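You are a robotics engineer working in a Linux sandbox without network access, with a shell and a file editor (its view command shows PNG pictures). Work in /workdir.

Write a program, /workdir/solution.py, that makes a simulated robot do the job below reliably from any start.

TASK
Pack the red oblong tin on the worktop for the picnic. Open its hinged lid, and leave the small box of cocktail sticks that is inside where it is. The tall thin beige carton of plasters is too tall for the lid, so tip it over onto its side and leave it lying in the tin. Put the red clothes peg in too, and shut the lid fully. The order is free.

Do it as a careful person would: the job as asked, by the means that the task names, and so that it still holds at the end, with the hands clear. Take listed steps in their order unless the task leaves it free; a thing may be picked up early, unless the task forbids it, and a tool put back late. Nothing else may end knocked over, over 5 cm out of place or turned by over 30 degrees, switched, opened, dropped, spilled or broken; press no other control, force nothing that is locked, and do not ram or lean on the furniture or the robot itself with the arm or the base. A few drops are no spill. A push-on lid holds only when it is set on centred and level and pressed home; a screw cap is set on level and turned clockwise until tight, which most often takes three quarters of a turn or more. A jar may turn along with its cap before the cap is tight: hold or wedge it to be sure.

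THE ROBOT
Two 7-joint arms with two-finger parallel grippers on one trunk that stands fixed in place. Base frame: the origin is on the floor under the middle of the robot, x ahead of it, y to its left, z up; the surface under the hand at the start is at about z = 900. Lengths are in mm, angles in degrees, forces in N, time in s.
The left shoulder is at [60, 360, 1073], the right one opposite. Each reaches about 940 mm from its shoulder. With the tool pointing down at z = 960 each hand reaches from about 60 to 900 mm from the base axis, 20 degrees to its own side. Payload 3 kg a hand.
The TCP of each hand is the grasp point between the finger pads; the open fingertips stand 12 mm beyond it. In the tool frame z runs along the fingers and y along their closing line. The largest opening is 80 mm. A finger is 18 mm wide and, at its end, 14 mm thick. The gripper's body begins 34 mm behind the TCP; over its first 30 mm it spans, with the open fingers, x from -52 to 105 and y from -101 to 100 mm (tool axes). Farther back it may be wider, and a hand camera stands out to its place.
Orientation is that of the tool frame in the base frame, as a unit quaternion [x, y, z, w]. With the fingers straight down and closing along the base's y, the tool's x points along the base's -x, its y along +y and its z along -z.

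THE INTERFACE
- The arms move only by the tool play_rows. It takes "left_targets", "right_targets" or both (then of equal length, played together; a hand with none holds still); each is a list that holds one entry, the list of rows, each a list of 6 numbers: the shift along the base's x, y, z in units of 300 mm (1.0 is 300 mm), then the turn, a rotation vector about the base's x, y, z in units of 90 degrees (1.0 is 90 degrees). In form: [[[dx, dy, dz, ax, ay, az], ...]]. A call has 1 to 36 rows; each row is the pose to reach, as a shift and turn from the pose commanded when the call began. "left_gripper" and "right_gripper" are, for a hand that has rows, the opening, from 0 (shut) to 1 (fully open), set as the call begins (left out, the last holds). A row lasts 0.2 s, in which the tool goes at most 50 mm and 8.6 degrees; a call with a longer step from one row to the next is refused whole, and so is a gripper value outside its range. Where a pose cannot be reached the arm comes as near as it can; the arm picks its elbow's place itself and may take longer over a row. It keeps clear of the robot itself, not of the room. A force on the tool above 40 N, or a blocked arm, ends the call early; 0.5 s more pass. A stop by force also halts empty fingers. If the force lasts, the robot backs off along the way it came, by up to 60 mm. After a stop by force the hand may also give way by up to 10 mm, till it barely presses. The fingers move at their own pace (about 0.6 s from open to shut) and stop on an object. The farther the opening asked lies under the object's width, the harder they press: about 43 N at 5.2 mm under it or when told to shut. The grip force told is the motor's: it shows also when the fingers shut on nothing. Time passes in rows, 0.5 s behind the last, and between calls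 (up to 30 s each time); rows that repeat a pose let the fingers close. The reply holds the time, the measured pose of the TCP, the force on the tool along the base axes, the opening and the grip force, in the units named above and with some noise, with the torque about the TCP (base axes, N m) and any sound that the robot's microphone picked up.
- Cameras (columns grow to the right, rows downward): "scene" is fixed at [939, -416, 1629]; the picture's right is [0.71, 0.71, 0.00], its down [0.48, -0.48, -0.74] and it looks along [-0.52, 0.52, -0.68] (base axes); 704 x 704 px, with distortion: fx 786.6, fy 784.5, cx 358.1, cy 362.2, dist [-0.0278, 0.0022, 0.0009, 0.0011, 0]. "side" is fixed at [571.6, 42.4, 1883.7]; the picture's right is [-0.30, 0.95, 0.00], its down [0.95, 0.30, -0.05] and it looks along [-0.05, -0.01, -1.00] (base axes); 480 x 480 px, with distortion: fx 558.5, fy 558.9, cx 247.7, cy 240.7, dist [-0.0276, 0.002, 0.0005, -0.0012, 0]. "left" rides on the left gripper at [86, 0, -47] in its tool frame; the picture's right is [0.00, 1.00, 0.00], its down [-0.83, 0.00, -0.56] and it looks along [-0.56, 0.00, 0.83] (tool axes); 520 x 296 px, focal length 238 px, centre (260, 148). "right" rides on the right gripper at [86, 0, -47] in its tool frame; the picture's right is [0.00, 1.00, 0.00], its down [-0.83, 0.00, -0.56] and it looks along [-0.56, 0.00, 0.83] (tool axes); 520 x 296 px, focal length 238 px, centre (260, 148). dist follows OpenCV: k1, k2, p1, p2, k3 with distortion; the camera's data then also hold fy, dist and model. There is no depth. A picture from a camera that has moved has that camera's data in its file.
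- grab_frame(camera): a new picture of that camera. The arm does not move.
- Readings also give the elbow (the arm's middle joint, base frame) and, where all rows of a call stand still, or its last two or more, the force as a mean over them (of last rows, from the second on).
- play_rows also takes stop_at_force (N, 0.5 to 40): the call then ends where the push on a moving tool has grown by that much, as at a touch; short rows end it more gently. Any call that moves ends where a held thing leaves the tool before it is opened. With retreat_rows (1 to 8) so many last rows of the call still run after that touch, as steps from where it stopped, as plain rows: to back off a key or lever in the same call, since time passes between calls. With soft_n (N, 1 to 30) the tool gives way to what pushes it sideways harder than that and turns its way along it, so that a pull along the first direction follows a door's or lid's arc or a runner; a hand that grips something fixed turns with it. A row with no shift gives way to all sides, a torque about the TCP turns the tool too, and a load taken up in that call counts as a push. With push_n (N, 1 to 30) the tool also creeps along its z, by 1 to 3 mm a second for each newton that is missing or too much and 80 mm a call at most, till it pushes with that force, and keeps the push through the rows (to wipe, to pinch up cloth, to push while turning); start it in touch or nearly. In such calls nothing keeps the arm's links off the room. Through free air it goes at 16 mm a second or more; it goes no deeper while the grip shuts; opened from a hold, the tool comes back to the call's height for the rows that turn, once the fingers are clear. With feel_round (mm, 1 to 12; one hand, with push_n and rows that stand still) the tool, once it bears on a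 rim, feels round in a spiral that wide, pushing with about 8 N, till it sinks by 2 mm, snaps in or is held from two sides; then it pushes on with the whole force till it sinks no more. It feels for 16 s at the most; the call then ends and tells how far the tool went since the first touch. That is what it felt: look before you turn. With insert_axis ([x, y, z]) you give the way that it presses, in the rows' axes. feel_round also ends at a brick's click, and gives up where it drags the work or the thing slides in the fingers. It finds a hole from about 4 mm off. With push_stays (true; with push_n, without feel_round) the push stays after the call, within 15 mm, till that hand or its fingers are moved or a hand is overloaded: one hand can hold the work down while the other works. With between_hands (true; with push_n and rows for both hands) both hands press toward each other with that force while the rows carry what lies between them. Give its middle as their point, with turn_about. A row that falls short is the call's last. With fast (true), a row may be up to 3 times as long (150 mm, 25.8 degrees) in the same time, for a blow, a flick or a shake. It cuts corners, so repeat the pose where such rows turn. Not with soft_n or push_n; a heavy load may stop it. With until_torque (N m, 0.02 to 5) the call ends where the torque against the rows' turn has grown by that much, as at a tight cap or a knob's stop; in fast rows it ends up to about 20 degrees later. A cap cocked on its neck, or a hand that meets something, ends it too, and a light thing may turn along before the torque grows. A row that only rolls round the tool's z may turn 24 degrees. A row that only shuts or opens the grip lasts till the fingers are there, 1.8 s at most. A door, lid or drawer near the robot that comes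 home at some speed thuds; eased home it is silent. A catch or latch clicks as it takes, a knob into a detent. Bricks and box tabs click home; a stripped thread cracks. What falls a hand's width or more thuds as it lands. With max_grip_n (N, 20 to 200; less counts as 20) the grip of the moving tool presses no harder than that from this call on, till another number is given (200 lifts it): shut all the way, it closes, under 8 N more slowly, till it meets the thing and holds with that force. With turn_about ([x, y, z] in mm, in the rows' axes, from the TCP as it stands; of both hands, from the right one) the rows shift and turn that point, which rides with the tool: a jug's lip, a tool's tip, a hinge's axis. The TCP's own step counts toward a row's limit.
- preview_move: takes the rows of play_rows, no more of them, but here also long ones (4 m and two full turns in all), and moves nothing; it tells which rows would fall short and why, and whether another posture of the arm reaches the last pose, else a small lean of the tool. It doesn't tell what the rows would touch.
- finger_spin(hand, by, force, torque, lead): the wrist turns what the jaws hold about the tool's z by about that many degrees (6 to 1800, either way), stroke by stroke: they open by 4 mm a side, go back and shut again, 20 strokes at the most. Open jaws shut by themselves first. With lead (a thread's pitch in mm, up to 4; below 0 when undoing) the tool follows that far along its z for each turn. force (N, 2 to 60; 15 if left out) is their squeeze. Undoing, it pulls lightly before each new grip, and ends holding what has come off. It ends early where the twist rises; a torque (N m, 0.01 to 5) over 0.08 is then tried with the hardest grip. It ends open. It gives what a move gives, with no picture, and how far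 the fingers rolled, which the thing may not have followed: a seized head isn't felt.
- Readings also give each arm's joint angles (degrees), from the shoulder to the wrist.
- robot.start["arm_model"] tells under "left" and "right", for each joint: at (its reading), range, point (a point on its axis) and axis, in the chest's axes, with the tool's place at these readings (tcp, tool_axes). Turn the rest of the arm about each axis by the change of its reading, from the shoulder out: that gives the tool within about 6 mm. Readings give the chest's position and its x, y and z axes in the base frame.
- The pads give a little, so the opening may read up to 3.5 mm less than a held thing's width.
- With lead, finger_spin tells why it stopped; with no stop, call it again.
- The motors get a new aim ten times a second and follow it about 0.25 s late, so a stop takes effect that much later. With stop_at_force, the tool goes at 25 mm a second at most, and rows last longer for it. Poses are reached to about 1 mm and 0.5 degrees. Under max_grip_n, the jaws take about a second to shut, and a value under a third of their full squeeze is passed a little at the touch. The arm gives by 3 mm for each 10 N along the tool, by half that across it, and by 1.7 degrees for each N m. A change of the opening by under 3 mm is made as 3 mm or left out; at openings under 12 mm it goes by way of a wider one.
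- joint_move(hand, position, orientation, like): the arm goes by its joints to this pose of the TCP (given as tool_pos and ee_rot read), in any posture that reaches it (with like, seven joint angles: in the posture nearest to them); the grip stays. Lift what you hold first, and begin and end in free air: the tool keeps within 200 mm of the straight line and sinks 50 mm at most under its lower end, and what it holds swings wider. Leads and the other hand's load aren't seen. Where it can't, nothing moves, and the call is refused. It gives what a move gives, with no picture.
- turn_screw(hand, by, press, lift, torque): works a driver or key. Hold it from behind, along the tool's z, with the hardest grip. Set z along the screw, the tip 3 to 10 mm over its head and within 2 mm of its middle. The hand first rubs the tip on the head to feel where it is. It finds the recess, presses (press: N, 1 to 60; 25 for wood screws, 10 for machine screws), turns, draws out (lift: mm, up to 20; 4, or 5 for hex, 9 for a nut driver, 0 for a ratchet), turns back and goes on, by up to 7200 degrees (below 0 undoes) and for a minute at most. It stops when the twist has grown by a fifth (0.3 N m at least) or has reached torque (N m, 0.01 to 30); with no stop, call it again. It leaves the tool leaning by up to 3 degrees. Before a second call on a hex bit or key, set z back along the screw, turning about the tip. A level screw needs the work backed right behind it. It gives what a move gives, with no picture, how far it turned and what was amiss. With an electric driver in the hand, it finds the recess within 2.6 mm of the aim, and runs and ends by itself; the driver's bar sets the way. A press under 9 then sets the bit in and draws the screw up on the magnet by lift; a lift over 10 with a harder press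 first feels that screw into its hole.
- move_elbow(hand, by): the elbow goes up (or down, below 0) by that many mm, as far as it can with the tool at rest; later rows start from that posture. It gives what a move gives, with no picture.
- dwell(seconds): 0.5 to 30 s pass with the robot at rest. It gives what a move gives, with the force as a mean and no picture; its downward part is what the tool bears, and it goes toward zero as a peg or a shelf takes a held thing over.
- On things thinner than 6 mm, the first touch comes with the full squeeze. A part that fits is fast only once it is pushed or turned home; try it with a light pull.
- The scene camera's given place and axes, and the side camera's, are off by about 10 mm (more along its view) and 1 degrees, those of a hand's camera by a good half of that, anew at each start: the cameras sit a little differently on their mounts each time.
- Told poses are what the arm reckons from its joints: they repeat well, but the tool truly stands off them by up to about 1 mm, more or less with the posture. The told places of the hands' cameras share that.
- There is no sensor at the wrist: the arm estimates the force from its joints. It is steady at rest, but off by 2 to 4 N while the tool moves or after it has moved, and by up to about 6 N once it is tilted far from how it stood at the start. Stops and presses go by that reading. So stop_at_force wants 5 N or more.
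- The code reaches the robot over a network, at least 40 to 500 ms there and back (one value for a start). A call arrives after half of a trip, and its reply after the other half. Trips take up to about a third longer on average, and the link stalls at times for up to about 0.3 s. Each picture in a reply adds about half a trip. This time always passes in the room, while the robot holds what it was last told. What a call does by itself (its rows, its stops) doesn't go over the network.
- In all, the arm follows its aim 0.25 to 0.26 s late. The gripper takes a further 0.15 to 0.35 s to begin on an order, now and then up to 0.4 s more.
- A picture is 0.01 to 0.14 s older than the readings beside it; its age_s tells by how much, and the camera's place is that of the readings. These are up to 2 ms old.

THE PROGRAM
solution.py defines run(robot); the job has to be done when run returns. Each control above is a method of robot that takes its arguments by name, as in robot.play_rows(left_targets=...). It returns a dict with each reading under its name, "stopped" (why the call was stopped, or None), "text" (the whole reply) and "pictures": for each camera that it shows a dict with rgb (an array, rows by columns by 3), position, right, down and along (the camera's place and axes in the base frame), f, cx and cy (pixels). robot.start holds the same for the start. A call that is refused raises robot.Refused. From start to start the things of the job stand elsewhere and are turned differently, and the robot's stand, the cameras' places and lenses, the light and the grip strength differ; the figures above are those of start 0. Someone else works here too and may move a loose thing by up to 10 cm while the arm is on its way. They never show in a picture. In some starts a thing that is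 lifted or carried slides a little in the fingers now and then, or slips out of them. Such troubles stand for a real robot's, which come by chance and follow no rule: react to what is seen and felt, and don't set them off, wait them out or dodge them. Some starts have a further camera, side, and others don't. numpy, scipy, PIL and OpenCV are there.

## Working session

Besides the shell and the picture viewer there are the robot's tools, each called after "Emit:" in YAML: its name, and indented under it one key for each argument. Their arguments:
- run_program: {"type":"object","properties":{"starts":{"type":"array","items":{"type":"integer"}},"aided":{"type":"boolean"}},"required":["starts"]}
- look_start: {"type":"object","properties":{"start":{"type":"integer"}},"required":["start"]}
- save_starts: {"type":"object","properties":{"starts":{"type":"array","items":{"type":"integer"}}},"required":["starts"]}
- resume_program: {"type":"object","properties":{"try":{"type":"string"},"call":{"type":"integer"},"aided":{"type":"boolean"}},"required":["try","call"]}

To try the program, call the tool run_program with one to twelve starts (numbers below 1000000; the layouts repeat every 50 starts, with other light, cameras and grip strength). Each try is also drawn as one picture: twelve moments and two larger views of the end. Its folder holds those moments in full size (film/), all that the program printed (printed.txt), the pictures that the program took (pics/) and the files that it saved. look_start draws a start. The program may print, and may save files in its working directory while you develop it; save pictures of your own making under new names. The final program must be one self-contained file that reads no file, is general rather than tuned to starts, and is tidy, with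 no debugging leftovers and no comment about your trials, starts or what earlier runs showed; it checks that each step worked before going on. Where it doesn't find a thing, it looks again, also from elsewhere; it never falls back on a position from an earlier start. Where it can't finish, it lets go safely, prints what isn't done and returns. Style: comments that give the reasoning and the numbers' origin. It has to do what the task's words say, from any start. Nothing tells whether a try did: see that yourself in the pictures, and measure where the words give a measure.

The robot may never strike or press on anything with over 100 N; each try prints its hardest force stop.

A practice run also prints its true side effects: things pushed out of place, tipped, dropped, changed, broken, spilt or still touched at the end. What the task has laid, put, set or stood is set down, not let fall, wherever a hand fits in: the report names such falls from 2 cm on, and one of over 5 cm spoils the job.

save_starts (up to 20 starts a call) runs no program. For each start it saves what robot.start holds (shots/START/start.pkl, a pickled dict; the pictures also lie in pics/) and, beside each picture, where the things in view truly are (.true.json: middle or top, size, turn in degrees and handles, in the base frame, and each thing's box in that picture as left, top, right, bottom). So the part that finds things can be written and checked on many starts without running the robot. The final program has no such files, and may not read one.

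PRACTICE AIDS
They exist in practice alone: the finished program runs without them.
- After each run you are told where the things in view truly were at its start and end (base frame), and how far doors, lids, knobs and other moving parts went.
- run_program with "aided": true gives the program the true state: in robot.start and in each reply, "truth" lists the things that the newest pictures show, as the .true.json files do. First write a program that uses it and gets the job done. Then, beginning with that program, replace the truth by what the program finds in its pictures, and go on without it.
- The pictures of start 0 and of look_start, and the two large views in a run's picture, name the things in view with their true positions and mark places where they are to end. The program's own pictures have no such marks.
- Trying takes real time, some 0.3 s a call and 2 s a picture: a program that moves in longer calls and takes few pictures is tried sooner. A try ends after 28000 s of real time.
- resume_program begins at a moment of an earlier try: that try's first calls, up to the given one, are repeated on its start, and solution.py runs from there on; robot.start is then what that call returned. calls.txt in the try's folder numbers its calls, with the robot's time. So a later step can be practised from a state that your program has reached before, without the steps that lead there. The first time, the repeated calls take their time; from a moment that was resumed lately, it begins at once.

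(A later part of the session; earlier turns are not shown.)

View /workdir/my/a.png

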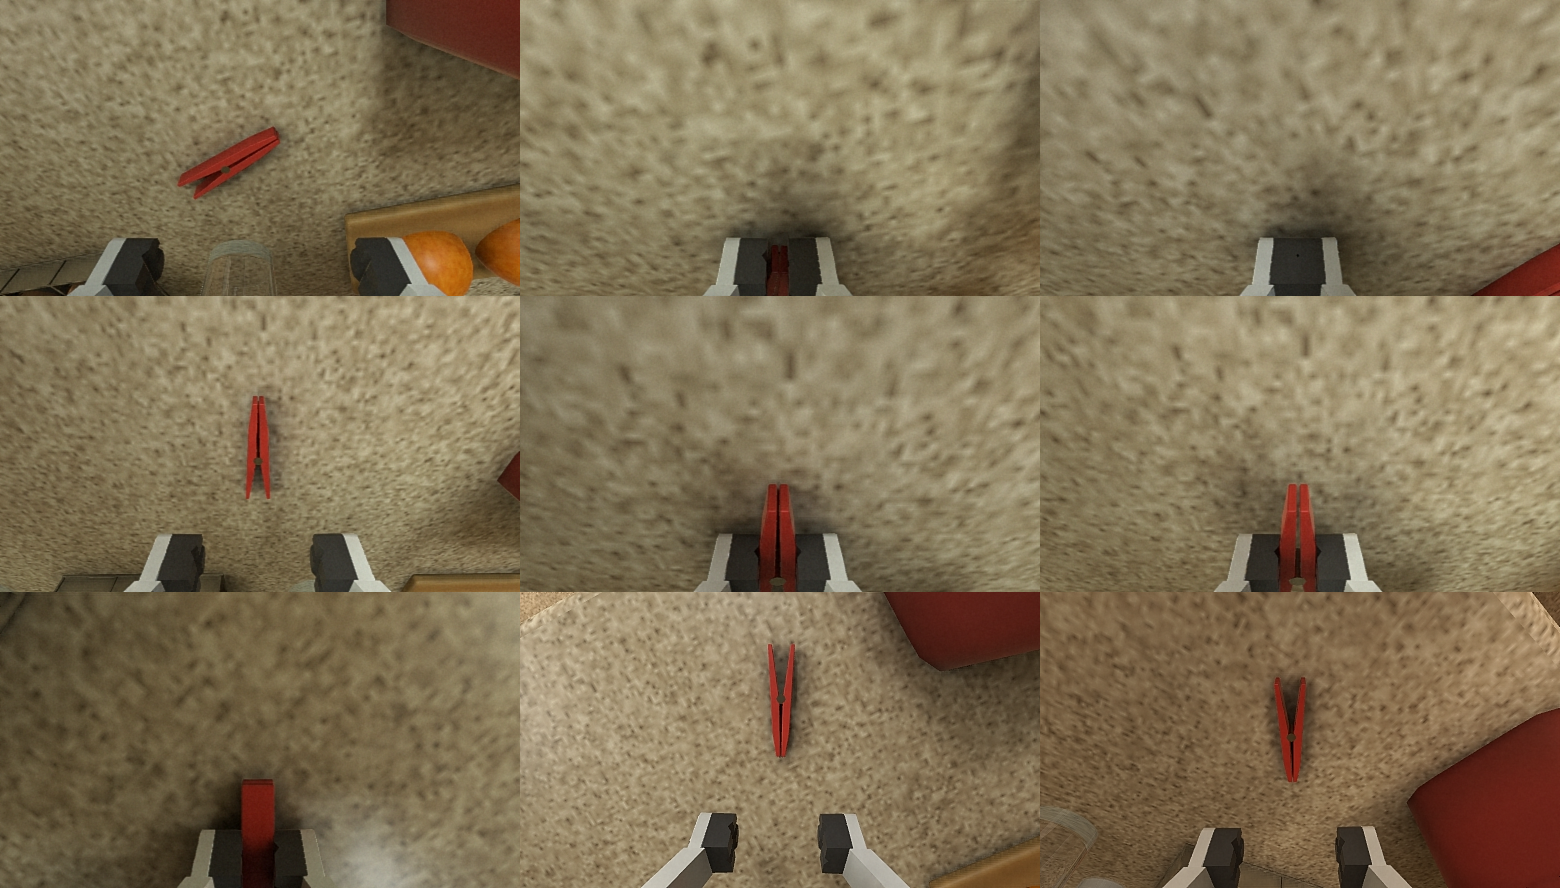

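```bash
cd /workdir && ls -la . parts runs | head -100 && cat build.sh && cat parts/10_base.py parts/20_things.py
```

```text
.:
total 240
drwxr-xr-x  8 agent agent  4096 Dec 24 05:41 .
drwxr-xr-x 22 root  root   4096 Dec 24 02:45 ..
-rw-r--r--  1 agent agent   140 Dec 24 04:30 build.sh
-rw-r--r--  1 agent agent  3107 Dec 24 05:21 dev.py
-rw-r--r--  1 agent agent   323 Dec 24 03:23 gt.py
-rw-r--r--  1 agent agent 59721 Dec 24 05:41 main.py
-rw-r--r--  1 agent agent   601 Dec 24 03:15 mont.py
drwxr-xr-x  2 agent agent  4096 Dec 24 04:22 my
drwxr-xr-x  2 agent agent  4096 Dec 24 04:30 parts
drwxr-xr-x  2 agent agent  4096 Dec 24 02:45 pics
-rw-r--r--  1 agent agent   224 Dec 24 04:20 plan_all.sh
drwxr-xr-x 32 agent agent  4096 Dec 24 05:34 runs
drwxr-xr-x 42 agent agent  4096 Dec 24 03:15 shots
-rw-r--r--  1 agent agent 62432 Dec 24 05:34 solution.py
drwxr-xr-x  3 agent agent  4096 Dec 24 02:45 start0
-rw-r--r--  1 agent agent   729 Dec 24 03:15 summ.py
-rw-r--r--  1 agent agent  1062 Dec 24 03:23 t1.py
-rw-r--r--  1 agent agent   207 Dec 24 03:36 t2.py
-rw-r--r--  1 agent agent  1435 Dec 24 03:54 t3.py
-rw-r--r--  1 agent agent   792 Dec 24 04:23 t4.py
-rw-r--r--  1 agent agent  1745 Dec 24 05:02 t5.py
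-rw-r--r--  1 agent agent  2081 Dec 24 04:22 t6.py
-rw-r--r--  1 agent agent  1085 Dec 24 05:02 t7.py
-rw-r--r--  1 agent agent   895 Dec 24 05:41 t8.py
-rw-r--r--  1 agent agent  2495 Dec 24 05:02 tail.py
-rw-r--r--  1 agent agent   754 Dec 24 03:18 tile.py
-rw-r--r--  1 agent agent  1192 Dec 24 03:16 x1.py
-rw-r--r--  1 agent agent  1580 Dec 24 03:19 x2.py
-rw-r--r--  1 agent agent  3299 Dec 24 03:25 x3.py
-rw-r--r--  1 agent agent   800 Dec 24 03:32 x4.py
-rw-r--r--  1 agent agent  2022 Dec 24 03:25 x_lib.py

parts:
total 76
drwxr-xr-x 2 agent agent  4096 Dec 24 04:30 .
drwxr-xr-x 8 agent agent  4096 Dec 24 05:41 ..
-rw-r--r-- 1 agent agent  2105 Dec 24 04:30 10_base.py
-rw-r--r-- 1 agent agent  1683 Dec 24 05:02 20_things.py
-rw-r--r-- 1 agent agent  7921 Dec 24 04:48 30_view.py
-rw-r--r-- 1 agent agent  7995 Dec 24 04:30 40_find.py
-rw-r--r-- 1 agent agent  6858 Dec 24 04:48 50_arm.py
-rw-r--r-- 1 agent agent 15991 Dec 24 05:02 60_plan.py
-rw-r--r-- 1 agent agent  3169 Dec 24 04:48 70_robot.py
-rw-r--r-- 1 agent agent 13999 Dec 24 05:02 80_job.py

runs:
total 128
drwxr-xr-x 32 agent agent 4096 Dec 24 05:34 .
drwxr-xr-x  8 agent agent 4096 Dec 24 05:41 ..
drwxr-xr-x  4 agent agent 4096 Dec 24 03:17 003_start1
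drwxr-xr-x  4 agent agent 4096 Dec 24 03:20 004_start5
drwxr-xr-x  4 agent agent 4096 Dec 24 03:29 005_start5
drwxr-xr-x  4 agent agent 4096 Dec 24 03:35 006_start0
drwxr-xr-x  4 agent agent 4096 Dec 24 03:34 006_start10
drwxr-xr-x  4 agent agent 4096 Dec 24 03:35 006_start13
drwxr-xr-x  4 agent agent 4096 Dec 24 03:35 006_start16
drwxr-xr-x  4 agent agent 4096 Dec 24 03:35 006_start22
drwxr-xr-x  4 agent agent 4096 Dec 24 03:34 006_start3
drwxr-xr-x  4 agent agent 4096 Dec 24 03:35 006_start30
drwxr-xr-x  4 agent agent 4096 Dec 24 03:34 006_start33
drwxr-xr-x  4 agent agent 4096 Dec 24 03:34 006_start34
drwxr-xr-x  4 agent agent 4096 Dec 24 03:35 006_start39
drwxr-xr-x  4 agent agent 4096 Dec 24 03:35 006_start4
drwxr-xr-x  4 agent agent 4096 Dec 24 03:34 006_start7
drwxr-xr-x  4 agent agent 4096 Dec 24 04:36 007_start1
drwxr-xr-x  4 agent agent 4096 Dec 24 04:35 007_start4
drwxr-xr-x  4 agent agent 4096 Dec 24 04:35 007_start5
drwxr-xr-x  4 agent agent 4096 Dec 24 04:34 007_start7
drwxr-xr-x  4 agent agent 4096 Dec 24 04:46 008_start4
drwxr-xr-x  4 agent agent 4096 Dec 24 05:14 009_start0
drwxr-xr-x  4 agent agent 4096 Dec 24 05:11 009_start1
drwxr-xr-x  4 agent agent 4096 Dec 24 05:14 009_start11
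drwxr-xr-x  4 agent agent 4096 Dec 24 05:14 009_start13
drwxr-xr-x  4 agent agent 4096 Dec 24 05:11 009_start2
drwxr-xr-x  4 agent agent 4096 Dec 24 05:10 009_start4
drwxr-xr-x  4 agent agent 4096 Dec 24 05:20 009_start7
drwxr-xr-x  4 agent agent 4096 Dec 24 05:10 009_start9
drwxr-xr-x  4 agent agent 4096 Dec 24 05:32 010_start0
drwxr-xr-x  4 agent agent 4096 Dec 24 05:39 011_start0
cd /workdir; python3 -c "import dev" && cat main.py tail.py > solution.py && python3 -m pyflakes solution.py 2>/dev/null; wc -l solution.py
"""Pack the picnic tin: carton of plasters on its side, clothes peg, lid shut."""
import itertools
from collections import namedtuple

import cv2
import numpy as np
from scipy import ndimage
from scipy.optimize import least_squares
from scipy.spatial.transform import Rotation

X, Y, Z = np.eye(3)
TOP = 900.0                     # the worktop's height, from the task
SIDE = {"left": 1, "right": -1}


class Mishap(Exception):
    """A step went wrong; after a fresh look it is tried again."""


class GiveUp(Exception):
    """A step can't be done; the message says which."""


# ---------------------------------------------------------------- geometry
# A pose is a 4 x 4 matrix in mm. These functions also take and give stacks.

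inverse = np.linalg.inv


def shift(x=0.0, y=0.0, z=0.0):
    place = np.stack(np.broadcast_arrays(x, y, z), -1)
    pose = np.tile(np.eye(4), (*place.shape[:-1], 1, 1))
    pose[..., :3, 3] = place
    return pose


def turn(axis, degrees):
    shape = np.shape(degrees)
    pose = shift(np.zeros(shape))
    rotation = Rotation.from_rotvec(np.outer(np.radians(degrees), axis))
    pose[..., :3, :3] = rotation.as_matrix().reshape(*shape, 3, 3)
    return pose


def placed(x, y, z, yaw):
    return shift(x, y, z) @ turn(Z, yaw)


def heading(pose):
    return np.degrees(np.arctan2(pose[..., 1, 0], pose[..., 0, 0]))


def apply(pose, points):
    return points @ np.swapaxes(pose[..., :3, :3], -1, -2) + pose[..., None, :3, 3]


def unit(v):
    return v / np.maximum(np.linalg.norm(v, axis=-1, keepdims=True), 1e-9)


def grid(*axes):
    return np.array(list(itertools.product(*axes)), float)


def cuboid(size):
    return grid(*[(-s / 2, s / 2) for s in size])


def prism(quarter, low, high):
    """Corners of an upright prism, from a quarter of its symmetric outline."""
    return np.array([(x * i, y * j, z) for x, y in quarter for i, j, z in grid((-1, 1), (-1, 1), (low, high))])


def mismatch(a, b, points):
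    """How far the points lie apart at most between two poses."""
    return np.linalg.norm(apply(a, points) - apply(b, points), axis=-1).max(-1)


# ------------------------------------------------------------ the things
# Sizes are measured on the things; where they stand is always found afresh.

# The tin's frame lies on the worktop under its middle, with x toward the tab.
TIN_OUTLINE = [(65, 45), (64, 63), (59.5, 80.5), (41.5, 89), (20, 90)]
RIM, LID_TOP, FLOOR = 80.0, 88.5, 4.0
BODY, LID = prism(TIN_OUTLINE, 0, RIM), prism(TIN_OUTLINE, RIM, LID_TOP)
HINGE = shift(-65.5, 0, 82)
TAB = (12, 28, 4)
AJAR = 90.0                     # a lid under this angle overhangs the tin
OPEN = 104.0                    # the hinge's stop is at 105 degrees

# A loose thing's frame lies at its middle, with z up and y along the line on
# which the fingers shut. The carton's size thus tells how it stands.
UPRIGHT, ON_SIDE, FLAT = (70, 25, 110), (110, 25, 70), (110, 70, 25)
STICKS = (75, 40, 25)
PEG = (72, 17, 11)              # x runs from the jaws to the spread handles
PEG_SHAPE = np.array([(x, y * j, z) for x, y in ((-36, 3.2), (-15, 6.2), (36, 8.5))
                      for j, z in grid((-1, 1), (-5.5, 5.5))])

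Thing = namedtuple("Thing", "pose size")


def lid_pose(tin, angle):
    return tin @ HINGE @ turn(-Y, angle) @ inverse(HINGE)


def shape_of(size):
    return PEG_SHAPE if size == PEG else cuboid(size)


def solid(thing):
    return apply(thing.pose, shape_of(thing.size))


def settled(thing):
    """How a thing that is let go in this pose comes to rest: on its lowest face."""
    pose, size = thing
    if size != PEG and abs(pose[2, 0]) > 0.7:
        size = size[::-1]
    x, y, _ = pose[:3, 3]
    return Thing(placed(x, y, solid(thing)[:, 2].min() + size[2] / 2, heading(pose @ turn(Z, 90)) - 90), size)
```

```bash
cd /workdir && cat parts/30_view.py parts/40_find.py
```

```text
# ------------------------------------------------------------------ seeing

CAMERA = shift(86, 0, -47)      # in the tool frame; from the task, as are its axes
CAMERA[:3, :3] = unit(np.array([(0, 1, 0), (-0.83, 0, -0.56), (-0.56, 0, 0.83)])).T

CELL = 2.0                      # a map of the worktop's plane within the arms' reach
MAP = grid(np.arange(400, 960, CELL), np.arange(-660, 660, CELL), [TOP]).reshape(-1, 660, 3)


def blur(image, sigma):
    return cv2.GaussianBlur(image, (0, 0), sigma)


def lookup(image, pixels):
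    """The image's values at these pixel places, NaN outside it."""
    places = np.float32(np.clip(pixels, -9, 9999)).reshape(len(pixels), -1, 2)
    values = cv2.remap(image, places, None, cv2.INTER_LINEAR, borderValue=(np.nan,) * 4)
    return values.reshape(pixels.shape[:-1] + image.shape[2:])


class View:
    """A hand camera's picture with the camera's pose (x right, y down, z along)."""

    def __init__(self, hand, picture, opening):
        self.hand, self.opening = hand, opening
        self.rgb = np.asarray(picture["rgb"], np.float32)
        self.f = picture["f"]
        self.centre = np.array([picture["cx"], picture["cy"]]) - 0.5
        self.told = shift(*picture["position"])
        self.told[:3, :3] = np.transpose([picture[k] for k in ("right", "down", "along")])
        self.pose = self.told
        self.tool = self.told @ inverse(CAMERA)

    def project(self, points):
        local = (points - self.pose[:3, 3]) @ self.pose[:3, :3]
        return self.f * local[..., :2] / np.maximum(local[..., 2:], 1.0) + self.centre

    def lay_flat(self, image, frame, size):
        """The image on a frame's x-y plane, in cells round its origin: x across, y down."""
        local = inverse(self.pose) @ frame @ shift(*(1 - np.array(size)) * CELL / 2)
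        lens = np.array([[self.f, 0, self.centre[0]], [0, self.f, self.centre[1]], [0, 0, 1]])
        return cv2.warpPerspective(image, lens @ local[:3, [0, 1, 3]] * (CELL, CELL, 1), size,
                                   flags=cv2.INTER_LINEAR | cv2.WARP_INVERSE_MAP, borderValue=(np.nan,) * 4)

    def on_plane(self, pixels, z):
        rays = np.column_stack([(pixels - self.centre) / self.f, np.ones(len(pixels))])
        rays = rays @ self.pose[:3, :3].T
        return self.pose[:3, 3] + rays * (z - self.pose[2, 3]) / rays[:, 2:]

    def hidden(self, solids):
        """The pixels that the fingers or these convex solids take up, with a margin."""
        gap = self.opening / 2
        finger = np.vstack([grid((-9, 9), (gap, gap + 14), [12]), grid((-11, 11), (gap, gap + 28), [-34])])
        mask = np.zeros(self.rgb.shape[:2], np.uint8)
        for points in [apply(self.tool, finger), apply(self.tool, finger * (1, -1, 1)), *solids]:
            pixels = np.clip(self.project(points), -9999, 9999).round().astype(np.int32)
            cv2.fillConvexPoly(mask, cv2.convexHull(pixels), 1)
        return cv2.dilate(mask, np.ones((5, 5))) > 0

    def grain(self):
        """The worktop's speckle on the map, free of shading."""
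        grey = np.log(self.rgb.mean(2) + 10)
        return lookup(np.clip(blur(grey, 0.7) - blur(grey, 2.5), -0.1, 0.1), self.project(MAP))


# What sets each thing off from its surroundings, as layers of a picture that
# step by about 1 at its edge. Ratios and logarithms take out the light's strength.

def red_layers(view):
    """Oranges, wood and warm shadows lack blue as well as green; red paint lacks both alike."""
    r, g, b = np.moveaxis(view.rgb, 2, 0)
    return np.clip((r - 2 * g + b) / (r + g + b + 20) / 0.2, 0, 1.5)[..., None]


def tin_layers(view):
    """From above, the open tin shows only a thin red rim round its dark inside."""
    return np.dstack([red_layers(view), 0.7 * np.log(view.rgb[..., 1] + 20)])


def green_layers(view):
    r, g, b = np.moveaxis(view.rgb, 2, 0)
    return np.clip((g - r + 0.2 * (g - b)) / (r + g + b + 20) / 0.035, -1.5, 1.5)[..., None]


def card_layers(view):
    """The card is only some 6 % pinker than the worktop, so brightness has to help.

    Nothing on the carton is strongly coloured: what is must make no edges of its own."""
    r, g, b = np.moveaxis(np.log(view.rgb + 10), 2, 0)
    redder, yellower = (c - np.median(c) for c in (r - g, g - b))
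    pink = redder - 0.45 * yellower
    foreign = (abs(blur(pink, 1.5) - 0.06) > 0.14) | (abs(blur(yellower, 1.5)) > 0.3)
    return np.dstack([np.where(foreign, np.nan, g / 0.35), np.where(foreign, 0, pink / 0.06)])


def bright_layers(view):
    """In the dark tin, the carton is simply the bright thing."""
    return np.log(view.rgb[..., 1:2] + 20) / 0.5


def match_grain(a, b, search, half=12):
    """Pairs of map places at which two pictures show the same patch of grain."""
    rim = half + search
    whole = ndimage.minimum_filter(np.isfinite(a + b), 2 * half + 1)
    a, b = np.nan_to_num(a), np.nan_to_num(b)
    pairs = []
    for i, j in itertools.product(*[range(rim, n - rim, 14) for n in a.shape]):
        if not whole[i, j]:
            continue
        score = cv2.matchTemplate(b[i - rim:i + rim + 1, j - rim:j + rim + 1],
                                  a[i - half:i + half + 1, j - half:j + half + 1], cv2.TM_CCOEFF_NORMED)
        _, best, _, (c, r) = cv2.minMaxLoc(score)
        if best > 0.5 and 0 < r < 2 * search and 0 < c < 2 * search:
            peak = [k - search + (lo - hi) / (2 * (lo + hi - 2 * best) - 1e-9)      # a parabola's top
                    for k, (lo, hi) in ((r, score[[r - 1, r + 1], c]), (c, score[r, [c - 1, c + 1]]))]
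            pairs.append([MAP[i, j], MAP[i, j] + CELL * np.array([*peak, 0])])
    return np.array(pairs).reshape(-1, 2, 3)


def calibrate(views):
    """Each hand camera's true pose relative to its told one.

    The mounts are off by some 6 mm and 0.6 degrees, but the hands' own poses are
    good to 1 mm. So the right mounts are those with which all pictures put each
    patch of the worktop's grain at one place."""
    def mount(params):
        found = {}
        for hand, p in zip(SIDE, params.reshape(2, 6)):
            found[hand] = shift(*6 * p[:3])
            found[hand][:3, :3] = Rotation.from_rotvec(0.6 * p[3:], degrees=True).as_matrix()
        for view in views:
            view.pose = view.told @ found[view.hand]
        return found

    def misfit(params):
        mount(params)
        apart = [(a.on_plane(pa, TOP) - b.on_plane(pb, TOP))[:, :2].ravel() for a, b, pa, pb in matches]
        return np.concatenate(apart + [0.3 * params])

    params = np.zeros(12)
    for search, outlier_mm in ((14, 3.0), (3, 0.7)):
        matches = []
        for (a, grain_a), (b, grain_b) in itertools.combinations([(v, v.grain()) for v in views], 2):
            pairs = match_grain(grain_a, grain_b, search)
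            matches.append((a, b, a.project(pairs[:, 0]), b.project(pairs[:, 1])))
        params = least_squares(misfit, params, loss="cauchy", f_scale=outlier_mm).x
    return mount(params)


def free_strip(views):
    """The x of the worktop's front edge and of the row of crockery at its back.

    Only on bare worktop does the grain agree from picture to picture."""
    agree = np.zeros(MAP.shape[:2])
    for a, b in itertools.combinations([v.grain() for v in views], 2):
        both = np.isfinite(a + b)
        a, b = np.where(both, a, 0), np.where(both, b, 0)
        agree = np.maximum(agree, blur(a * b, 4) / np.sqrt(blur(a * a, 4) * blur(b * b, 4) + 1e-9))
    bare = agree[:, abs(MAP[0, :, 1]) < 520] > 0.6
    front = np.argmax(bare.mean(1) > 0.5) + 2       # the window blurs each border by 4 mm or so
    depths = np.cumprod(bare[front + 5:], 0).sum(0) * CELL + 10
    # Shorter runs end at the things of the job, longer ones pass between the crockery.
    if np.mean(depths > 200) < 0.25:
        raise GiveUp("the worktop wasn't made out")
    return MAP[front, 0, 0], MAP[front, 0, 0] + np.percentile(depths[depths > 200], 25)


SURE, FAIR = 0.55, 0.47        # true outlines fit at 0.5 to 0.8, chance ones at up to 0.43


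def search_tops(views, layers, size, top, area, hidden, count):
    """Likely places (x, y, yaw) of a box in an area: where its top's four edges show.

    Each picture is laid flat at that height. Averaging the steps along an edge
    before taking their size cancels the worktop's speckle."""
    low, high = np.array(area, float)
    images = [np.where(v.hidden(hidden)[..., None], np.nan, np.atleast_3d(blur(layers(v), 1.0))) for v in views]
    halves = [round(s / CELL / 2) for s in size[:2]]
    found = []
    for yaw in np.arange(0, 180, 7.5):
        frame = placed(*(low + high) / 2, top, yaw)
        cells = tuple(int(n) for n in (abs(frame[:2, :2]) @ (high - low) + size[0]) / CELL + 6)
        steps, seen = np.zeros((2, *cells[::-1]), np.float32), 1.0
        for view, image in zip(views, images):
            flat = view.lay_flat(image, frame, cells)
            seen += np.isfinite(view.lay_flat(view.rgb[..., 0], frame, cells))
            for axis, window in enumerate([(2 * halves[0] - 1, 1), (1, 2 * halves[1] - 1)]):
                step = cv2.patchNaNs(cv2.Sobel(flat, -1, axis, 1 - axis, ksize=1), 0)
                step = np.atleast_3d(cv2.blur(step, window))
                steps[axis] += np.tanh(np.sqrt(np.einsum("ijk,ijk->ij", step, step)))
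        # The root favours four fair edges over one strong line.
        score = sum(np.roll(np.sqrt(steps[axis] / seen), way * halves[1 - axis], axis) for axis in (0, 1) for way in (-1, 1))
        peaks = np.argwhere((score == cv2.dilate(score, np.ones((9, 9)))) & (score > 0))
        places = apply(frame, np.pad((peaks[:, ::-1] - (np.array(cells) - 1) / 2) * CELL, ((0, 0), (0, 1))))[:, :2]
        found += [(score[i, j], *p, yaw) for (i, j), p in zip(peaks, places) if all(low < p) and all(p < high)]
    best = []
    for _, x, y, yaw in sorted(found, reverse=True):
        if all(np.hypot(x - u, y - v) > 8 or abs((yaw - w + 90) % 180 - 90) > 15 for u, v, w in best):
            best.append((x, y, yaw))
            if len(best) == count:
                break
    return best


def fit(views, layers, model, start, scales, hidden=(), first_step=2.0):
    """The parameters near start with which a model's outline lies on edges in the views.

    model gives a list of convex solids for stacks of parameters; scales is the change
    of each that moves the outline by about 1 mm. Also gives how well the part in view
    fits (0 to 1) and how many whole outlines that part comes to."""
    best = np.array(start, float)
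    around = grid(*[range(-2, 3)] * len(best)) * scales
    centre = len(around) // 2
    along = np.linspace(0.06, 0.94, 16)[:, None]
    prepared = [(view, layers(view), np.float32(view.hidden(hidden))) for view in views]
    for step in first_step / 2 ** np.arange(4):
        trials = best + step * around
        solids = model(*trials.T)
        score, seen, outlines = np.zeros(len(trials)), 1e-6, 0.0
        for (view, image, mask), points in itertools.product(prepared, solids):
            depth = ((points[centre] - view.pose[:3, 3]) @ view.pose[:3, 2]).mean()
            hull = cv2.convexHull(np.float32(view.project(points[centre])), returnPoints=False)[:, 0]
            ends = view.project(points[:, hull])[:, :, None]
            edges = np.roll(ends, 1, 1) - ends
            places = ends + along * edges
            visible = lookup(mask, places[centre]) < 0.5
            if depth < 30 or not visible.any():
                continue
            reach = np.clip(step * view.f / depth, 1.3, 8)
            soft = blur(image, 0.5 * reach)
            across = reach * unit(edges[..., ::-1] * (1, -1))
            steps = np.nan_to_num(lookup(soft, places + across) - lookup(soft, places - across))
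            steps = steps.reshape(*places.shape[:3], -1) * visible[..., None]
            mean = steps.sum(2) / np.maximum(visible.sum(1), 1)[:, None]
            lengths = np.linalg.norm(edges[centre, :, 0], axis=1)
            weights = lengths * visible.mean(1)
            # A single layer is high on the thing, so there the step's sign counts.
            score += np.tanh(mean[..., 0] if image.shape[2] == 1 else np.linalg.norm(mean, axis=2)) @ weights
            seen += weights.sum()
            outlines += weights.sum() / lengths.sum() / len(solids)
        best = trials[np.argmax(score)] if score.any() else best
    return best, score.max() / seen, outlines


def standing(size, base=TOP):
    """The model of a thing that rests on a level surface."""
    return lambda x, y, yaw: [apply(placed(x, y, base + size[2] / 2, yaw), shape_of(size))]


def fit_tin(views, tin, angle, hidden=(), first_step=2.0):
    """The tin's pose and lid angle near the given ones, and how well they fit."""
    def model(x, y, yaw, lid=0.0):
        pose = placed(x, y, TOP, yaw)
        parts = [apply(pose, BODY), apply(lid_pose(pose, lid), LID)]
        return parts if angle else [np.concatenate(parts, -2)]

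    count = 4 if angle else 3
    found, quality, _ = fit(views, tin_layers, model, (*tin[:2, 3], heading(tin), angle)[:count],
                            (1, 1, 0.6, 0.6)[:count], hidden, first_step)
    return placed(*found[:2], TOP, found[2]), found[3] if angle else 0.0, quality


def find_tin(views, area):
    """The shut or open tin anywhere in an area. A shut one may come out back to front."""
    fits = []
    for layers, top, angles in ((red_layers, LID_TOP, [0]), (tin_layers, RIM, [OPEN, 75, 45])):
        for x, y, yaw in search_tops(views, layers, (180, 130), TOP + top, area, [], 2):
            fits += [fit_tin(views, placed(x, y, TOP, yaw + way), angle)
                     for angle in angles for way in ((90, -90) if angle else [90])]
    return max(fits, key=lambda f: f[2])


def lettering(views, tin):
    """How strongly the wall at the tin's +x is patterned, or None if no view shows it."""
    wall = apply(tin, grid([65], np.arange(-50, 50, CELL), np.arange(20, 66, CELL))).reshape(50, -1, 3)
    found = []
    for view in views:
        pixels = view.project(wall)
        green = np.log(lookup(np.where(view.hidden([]), np.nan, view.rgb[..., 1]), pixels) + 10)
        if unit(view.pose[:3, 3] - wall[25, 11]) @ tin[:3, 0] > 0.15 and np.isfinite(green).all():
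            found.append(np.std(green - blur(green, 3)))
    return max(found, default=None)


def fit_thing(views, layers, thing, hidden, first_step=2.0):
    """A resting thing near the given pose, and how well it fits."""
    pose, size = thing
    base = pose[2, 3] - size[2] / 2
    (x, y, yaw), quality, outlines = fit(views, layers, standing(size, base), (*pose[:2, 3], heading(pose)),
                                         (1, 1, 115 / size[0]), hidden, first_step)
    return Thing(placed(x, y, pose[2, 3], yaw), size), quality * min(outlines / 0.5, 1)


def find_thing(views, layers, sizes, base, area, hidden, count):
    """The best fit of a thing of one of these sizes on a level surface, and its quality."""
    best = None, 0.0
    for size in sizes:
        for x, y, yaw in search_tops(views, layers, size, base + size[2], area, hidden, count):
            fits = [fit_thing(views, layers, Thing(placed(x, y, base + size[2] / 2, yaw + way), size), hidden)
                    for way in ((0, 180) if size == PEG else [0])]
            best = max([best, *fits], key=lambda f: f[1])
            if best[1] > SURE:
                return best
    return best


def fit_held(view, layers, held):
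    """A held thing's pose in the tool's frame, and how well it fits. The pads leave it
    free only to slide along x and z and to swivel about y."""
    def slid(x, z, pitch):
        return shift(x, 0, z) @ turn(Y, pitch) @ held.pose

    found, quality, _ = fit([view], layers, lambda *p: [apply(view.tool @ slid(*p), shape_of(held.size))],
                            (0, 0, 0), (1, 1, 1), first_step=4.0)
    return Thing(slid(*found), held.size), quality
```

```bash
cd /workdir && cat parts/50_arm.py parts/70_robot.py
```

```text
# ------------------------------------------------------------------ the arm
# From the robot's arm model: the tool's axis passes the forearm's end at 88 mm,
# 207 mm behind the TCP; upper arm and forearm are 327 and 393 mm long.

def shoulder(hand):
    return np.array([60, 360 * SIDE[hand], 1073])


def wrist_frame(hand, places, axes):
    """For TCP places and tool axes: a frame at the forearm's end, with z along the tool
    and x toward it, and the sine of the wrist's bend. The elbow is taken to be up."""
    knuckle = places - 207 * axes
    out = knuckle - shoulder(hand)
    span = np.clip(np.linalg.norm(out, axis=-1, keepdims=True) - 75, 200, 719)
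    dip = np.arccos((span ** 2 + 393 ** 2 - 327 ** 2) / (2 * span * 393)) + np.radians(12)
    out = unit(out)
    forearm = np.cos(dip) * out - np.sin(dip) * unit(Z - out[..., 2:] * out)
    across = np.cross(axes, forearm)
    toward = unit(np.cross(across, axes))
    frame = shift(*np.moveaxis(knuckle - 88 * toward, -1, 0))
    frame[..., :3, :3] = np.stack([toward, unit(across), axes], -1)
    return frame, np.linalg.norm(across, axis=-1)


def last_joint(hand, poses):
    """The last joint's angle, which can go from -209 to 119 degrees."""
    frame, _ = wrist_frame(hand, poses[..., :3, 3], poses[..., :3, 2])
    return (SIDE[hand] * (180 - heading(inverse(frame) @ poses)) + 225) % 360 - 225


def spare_reach(hand, frame):
    return 712 - np.linalg.norm(frame[..., :3, 3] - shoulder(hand), axis=-1)


def ease(hand, poses):
    """The least reserve, in mm of reach or degrees of a wrist joint; below 0 is too little."""
    frame, bend = wrist_frame(hand, poses[..., :3, 3], poses[..., :3, 2])
    roll = 156 - abs(last_joint(hand, poses) + 45)
    return np.minimum.reduce([spare_reach(hand, frame), roll, np.degrees(np.arcsin(np.minimum(bend, 1))) - 25])


def leaning(lean, flip=0):
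    """A tool that points down, its body leaning toward +x; unflipped, the camera is on -x."""
    return turn(Y, np.add(lean, 180)) @ turn(Z, flip)


# The hand and wrist as balls (x, y, z, radius), after the task's figures and the pictures.
PALM = np.vstack([grid((-14, 0, 14), np.linspace(-89, 89, 17), [-45], [12]),
                  grid([0], np.linspace(-72, 72, 7), (-66, -92), [31]),
                  grid([-36], (-6, 6), (-52, -68, -84), [17]),          # the black box
                  [(93, 0, -58, 22), (70, 0, -80, 10), (50, 0, -95, 10)],       # camera and stalk
                  grid([0], [0], (-130, -165, -205, -245), [47]),
                  grid([0], (-62, 62), [-130], [32])])
FINGER = np.vstack([grid((-5, 5), (4, 10), (8, 1, -6), [4.5]), grid([0], (9, 17), (-18, -28), [10])])
WRIST = np.array([(44, 0, 0, 49), (0, -12, 0, 48), (0, 20, 0, 50), (0, 55, 0, 52), (0, 86, 0, 47), (-50, 70, -22, 48)])


def hand_balls(opening):
    finger = FINGER + (0, opening / 2, 0, 0)
    return np.vstack([PALM, finger, finger * (1, -1, 1, 1)])


def thing_balls(thing):
    """Balls of 5 mm that fill a thing's box, close enough for no wall to pass between."""
    points = grid(*[np.linspace(5 - s / 2, s / 2 - 5, int(s / 15) + 2) for s in thing.size])
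    return np.pad(apply(thing.pose, points), ((0, 0), (0, 1)), constant_values=5)


def gap(centres, radii, boxes):
    """The least distance from a set of balls to the boxes, for each of a stack of sets."""
    least = np.full(centres.shape[:-2], np.inf)
    for pose, size in boxes:
        out = abs((centres - pose[:3, 3]) @ pose[:3, :3]) - np.divide(size, 2)
        outside = np.maximum(out, 0)
        distance = np.sqrt(np.einsum("...i,...i", outside, outside)) + np.minimum(out.max(-1), 0)
        least = np.minimum(least, (distance - radii).min(-1))
    return least


def clearance(hand, poses, balls, boxes):
    frame, _ = wrist_frame(hand, poses[..., :3, 3], poses[..., :3, 2])
    wrist = WRIST[:, :3] * (1, SIDE[hand], 1)       # its motor stands out toward the other arm
    centres = np.concatenate([apply(poses, balls[:, :3]), apply(frame, wrist)], -2)
    return gap(centres, np.r_[balls[:, 3], WRIST[:, 3]], boxes)


def line(a, b, mm=20.0, degrees=4.0):
    """Poses on the straight way from a (left out) to b."""
    move = b[:3, 3] - a[:3, 3]
    spin = Rotation.from_matrix(b[:3, :3] @ a[:3, :3].T).as_rotvec(degrees=True)
    count = int(max(np.linalg.norm(move) / mm, np.linalg.norm(spin) / degrees)) + 1
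    share = np.arange(1, count + 1)[:, None] / count
    poses = shift(*(a[:3, 3] + share * move).T)
    poses[:, :3, :3] = Rotation.from_rotvec(share * spin, degrees=True).as_matrix() @ a[:3, :3]
    return poses


def sweep(hand, a, b, height, bow):
    """Three legs from a to b: up to a height, across on a way that bows out sideways, down.

    The last joint turns evenly on the way across, so it never meets its stops, and
    places out of reach are drawn in toward the shoulder."""
    def poses(places, share):
        axes = unit(a[:3, 2] + share * (b[:3, 2] - a[:3, 2]))
        beyond = np.maximum(-spare_reach(hand, wrist_frame(hand, places, axes)[0]), 0)[:, None]
        places = places - 1.15 * beyond * unit((places - shoulder(hand)) * (1, 1, 0))
        made = wrist_frame(hand, places, axes)[0] @ turn(Z, 180 - SIDE[hand] * (first + share[:, 0] * (last - first)))
        made[:, :3, 3] = places
        return made

    def shares(count):
        return np.linspace(0, 1, int(count) + 2)[:, None]

    first, last = last_joint(hand, a), last_joint(hand, b)
    start, end = a[:3, 3], b[:3, 3]
    up, over = (np.maximum(p, (-np.inf, -np.inf, height)) for p in (start, end))
    tilt = np.degrees(np.arccos(np.clip(a[:3, 2] @ b[:3, 2], -1, 1)))
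    rise, fall = shares((up - start)[2] / 20), shares((over - end)[2] / 20)
    run = shares(max(np.hypot(np.linalg.norm(over - up), 2.5 * bow) / 20, np.hypot(last - first, tilt) / 4))
    aside = bow * np.sin(np.pi * run) * unit(np.cross(Z, over - up))
    return (poses(start + rise * (up - start), 0 * rise), poses(up + run * (over - up) + aside, run),
            poses(over + fall * (end - over), 0 * fall + 1))


def route(hand, a, b, balls, boxes, heights, over_x=-np.inf):
    """The lowest and straightest clear sweep from a to b that stays beyond over_x, or None.

    Across, it keeps 12 mm from everything; up and down may be as tight as the ends are."""
    tight = np.minimum(clearance(hand, np.array([a, b]), balls, boxes) - 1, 1.5)
    over_x = min(over_x, a[0, 3] - 5, b[0, 3] - 5)
    for height, bow in sorted(grid(heights, (0, 70, -70, 140, -140)), key=lambda c: c[0] + 0.5 * abs(c[1])):
        legs = sweep(hand, a, b, height, bow)
        if legs[1][:, 0, 3].min() >= over_x and all(
                ease(hand, legs[i][1:]).min() > -6 and clearance(hand, legs[i], balls, boxes).min() > need
                for i, need in ((1, 12), (0, tight[0]), (2, tight[1]))):
            return legs
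    return None


# --------------------------------------------------------------- the robot

class Arms:
    """The robot's controls in terms of poses."""

    def __init__(self, robot):
        self.robot, self.reading = robot, robot.start
        self.mounts = dict.fromkeys(SIDE, np.eye(4))

    def pose(self, hand):
        pose = shift(*self.reading[f"{hand}_tool_pos"])
        pose[:3, :3] = Rotation.from_quat(self.reading[f"{hand}_ee_rot"]).as_matrix()
        return pose

    def width(self, hand):
        return self.reading[f"{hand}_width"]

    def rows(self, hand, poses):
        """Rows count from the commanded pose, but a stop resets that; the measured one
        is always within 1 mm of it."""
        start, poses = self.pose(hand), np.array(poses)
        turns = Rotation.from_matrix(poses[:, :3, :3] @ start[:3, :3].T).as_rotvec(degrees=True)
        for before, now in zip(turns, turns[1:]):       # a turn goes on past 180 degrees
            now -= 360 * unit(now) * (np.linalg.norm(now - before) > 180)
        return {f"{hand}_targets": [np.hstack([(poses[:, :3, 3] - start[:3, 3]) / 300, turns / 90]).tolist()]}

    def move(self, hand, poses, pace=40.0, **options):
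        """Go through the poses at about pace mm a row. Gives how far short of the last it ends."""
        way = [self.pose(hand), *poses]
        fine = np.concatenate([way[:1], *[line(a, b, pace / 6, pace / 36) for a, b in zip(way, way[1:])]])
        turns = Rotation.from_matrix(fine[1:, :3, :3] @ np.swapaxes(fine[:-1, :3, :3], 1, 2)).magnitude()
        steps = np.maximum(np.linalg.norm(np.diff(fine[:, :3, 3], axis=0), axis=1), 6 * np.degrees(turns))
        rows = fine[1:][np.diff(np.cumsum(steps) // pace, append=np.inf) > 0]
        # With 20 rows a call, no row's turn from the call's start comes to 180 degrees.
        for first in range(0, len(rows), 20):
            self.reading = self.robot.play_rows(**self.rows(hand, rows[first:first + 20]), **options)
            if self.reading["stopped"]:
                break
        return mismatch(self.pose(hand), way[-1], cuboid((60, 60, 60)))

    def feel(self, hand, *poses):
        """A slow move that ends at a touch; under 6 N the force's own drift would end it."""
        return self.move(hand, poses, 5.0, stop_at_force=6)

    def grip(self, hand, opening):
        """Set the fingers, with the least force that can be asked for. Gives their width."""
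        self.reading = self.robot.play_rows(**self.rows(hand, [self.pose(hand)] * 8), max_grip_n=20,
                                            **{f"{hand}_gripper": min(opening / 80, 1)})
        return self.width(hand)

    def reaches(self, hand, poses):
        """Whether the arm itself finds that it can go through the poses from where it is."""
        picked = np.array(poses)[np.unique(np.linspace(0, len(poses) - 1, 36).round().astype(int))]
        return f"{hand} hand would fall short" not in self.robot.preview_move(**self.rows(hand, picked))

    def look(self, hand):
        view = View(hand, self.robot.grab_frame(camera=hand)["pictures"][hand], self.width(hand))
        view.pose = view.told @ self.mounts[hand]
        return view
```

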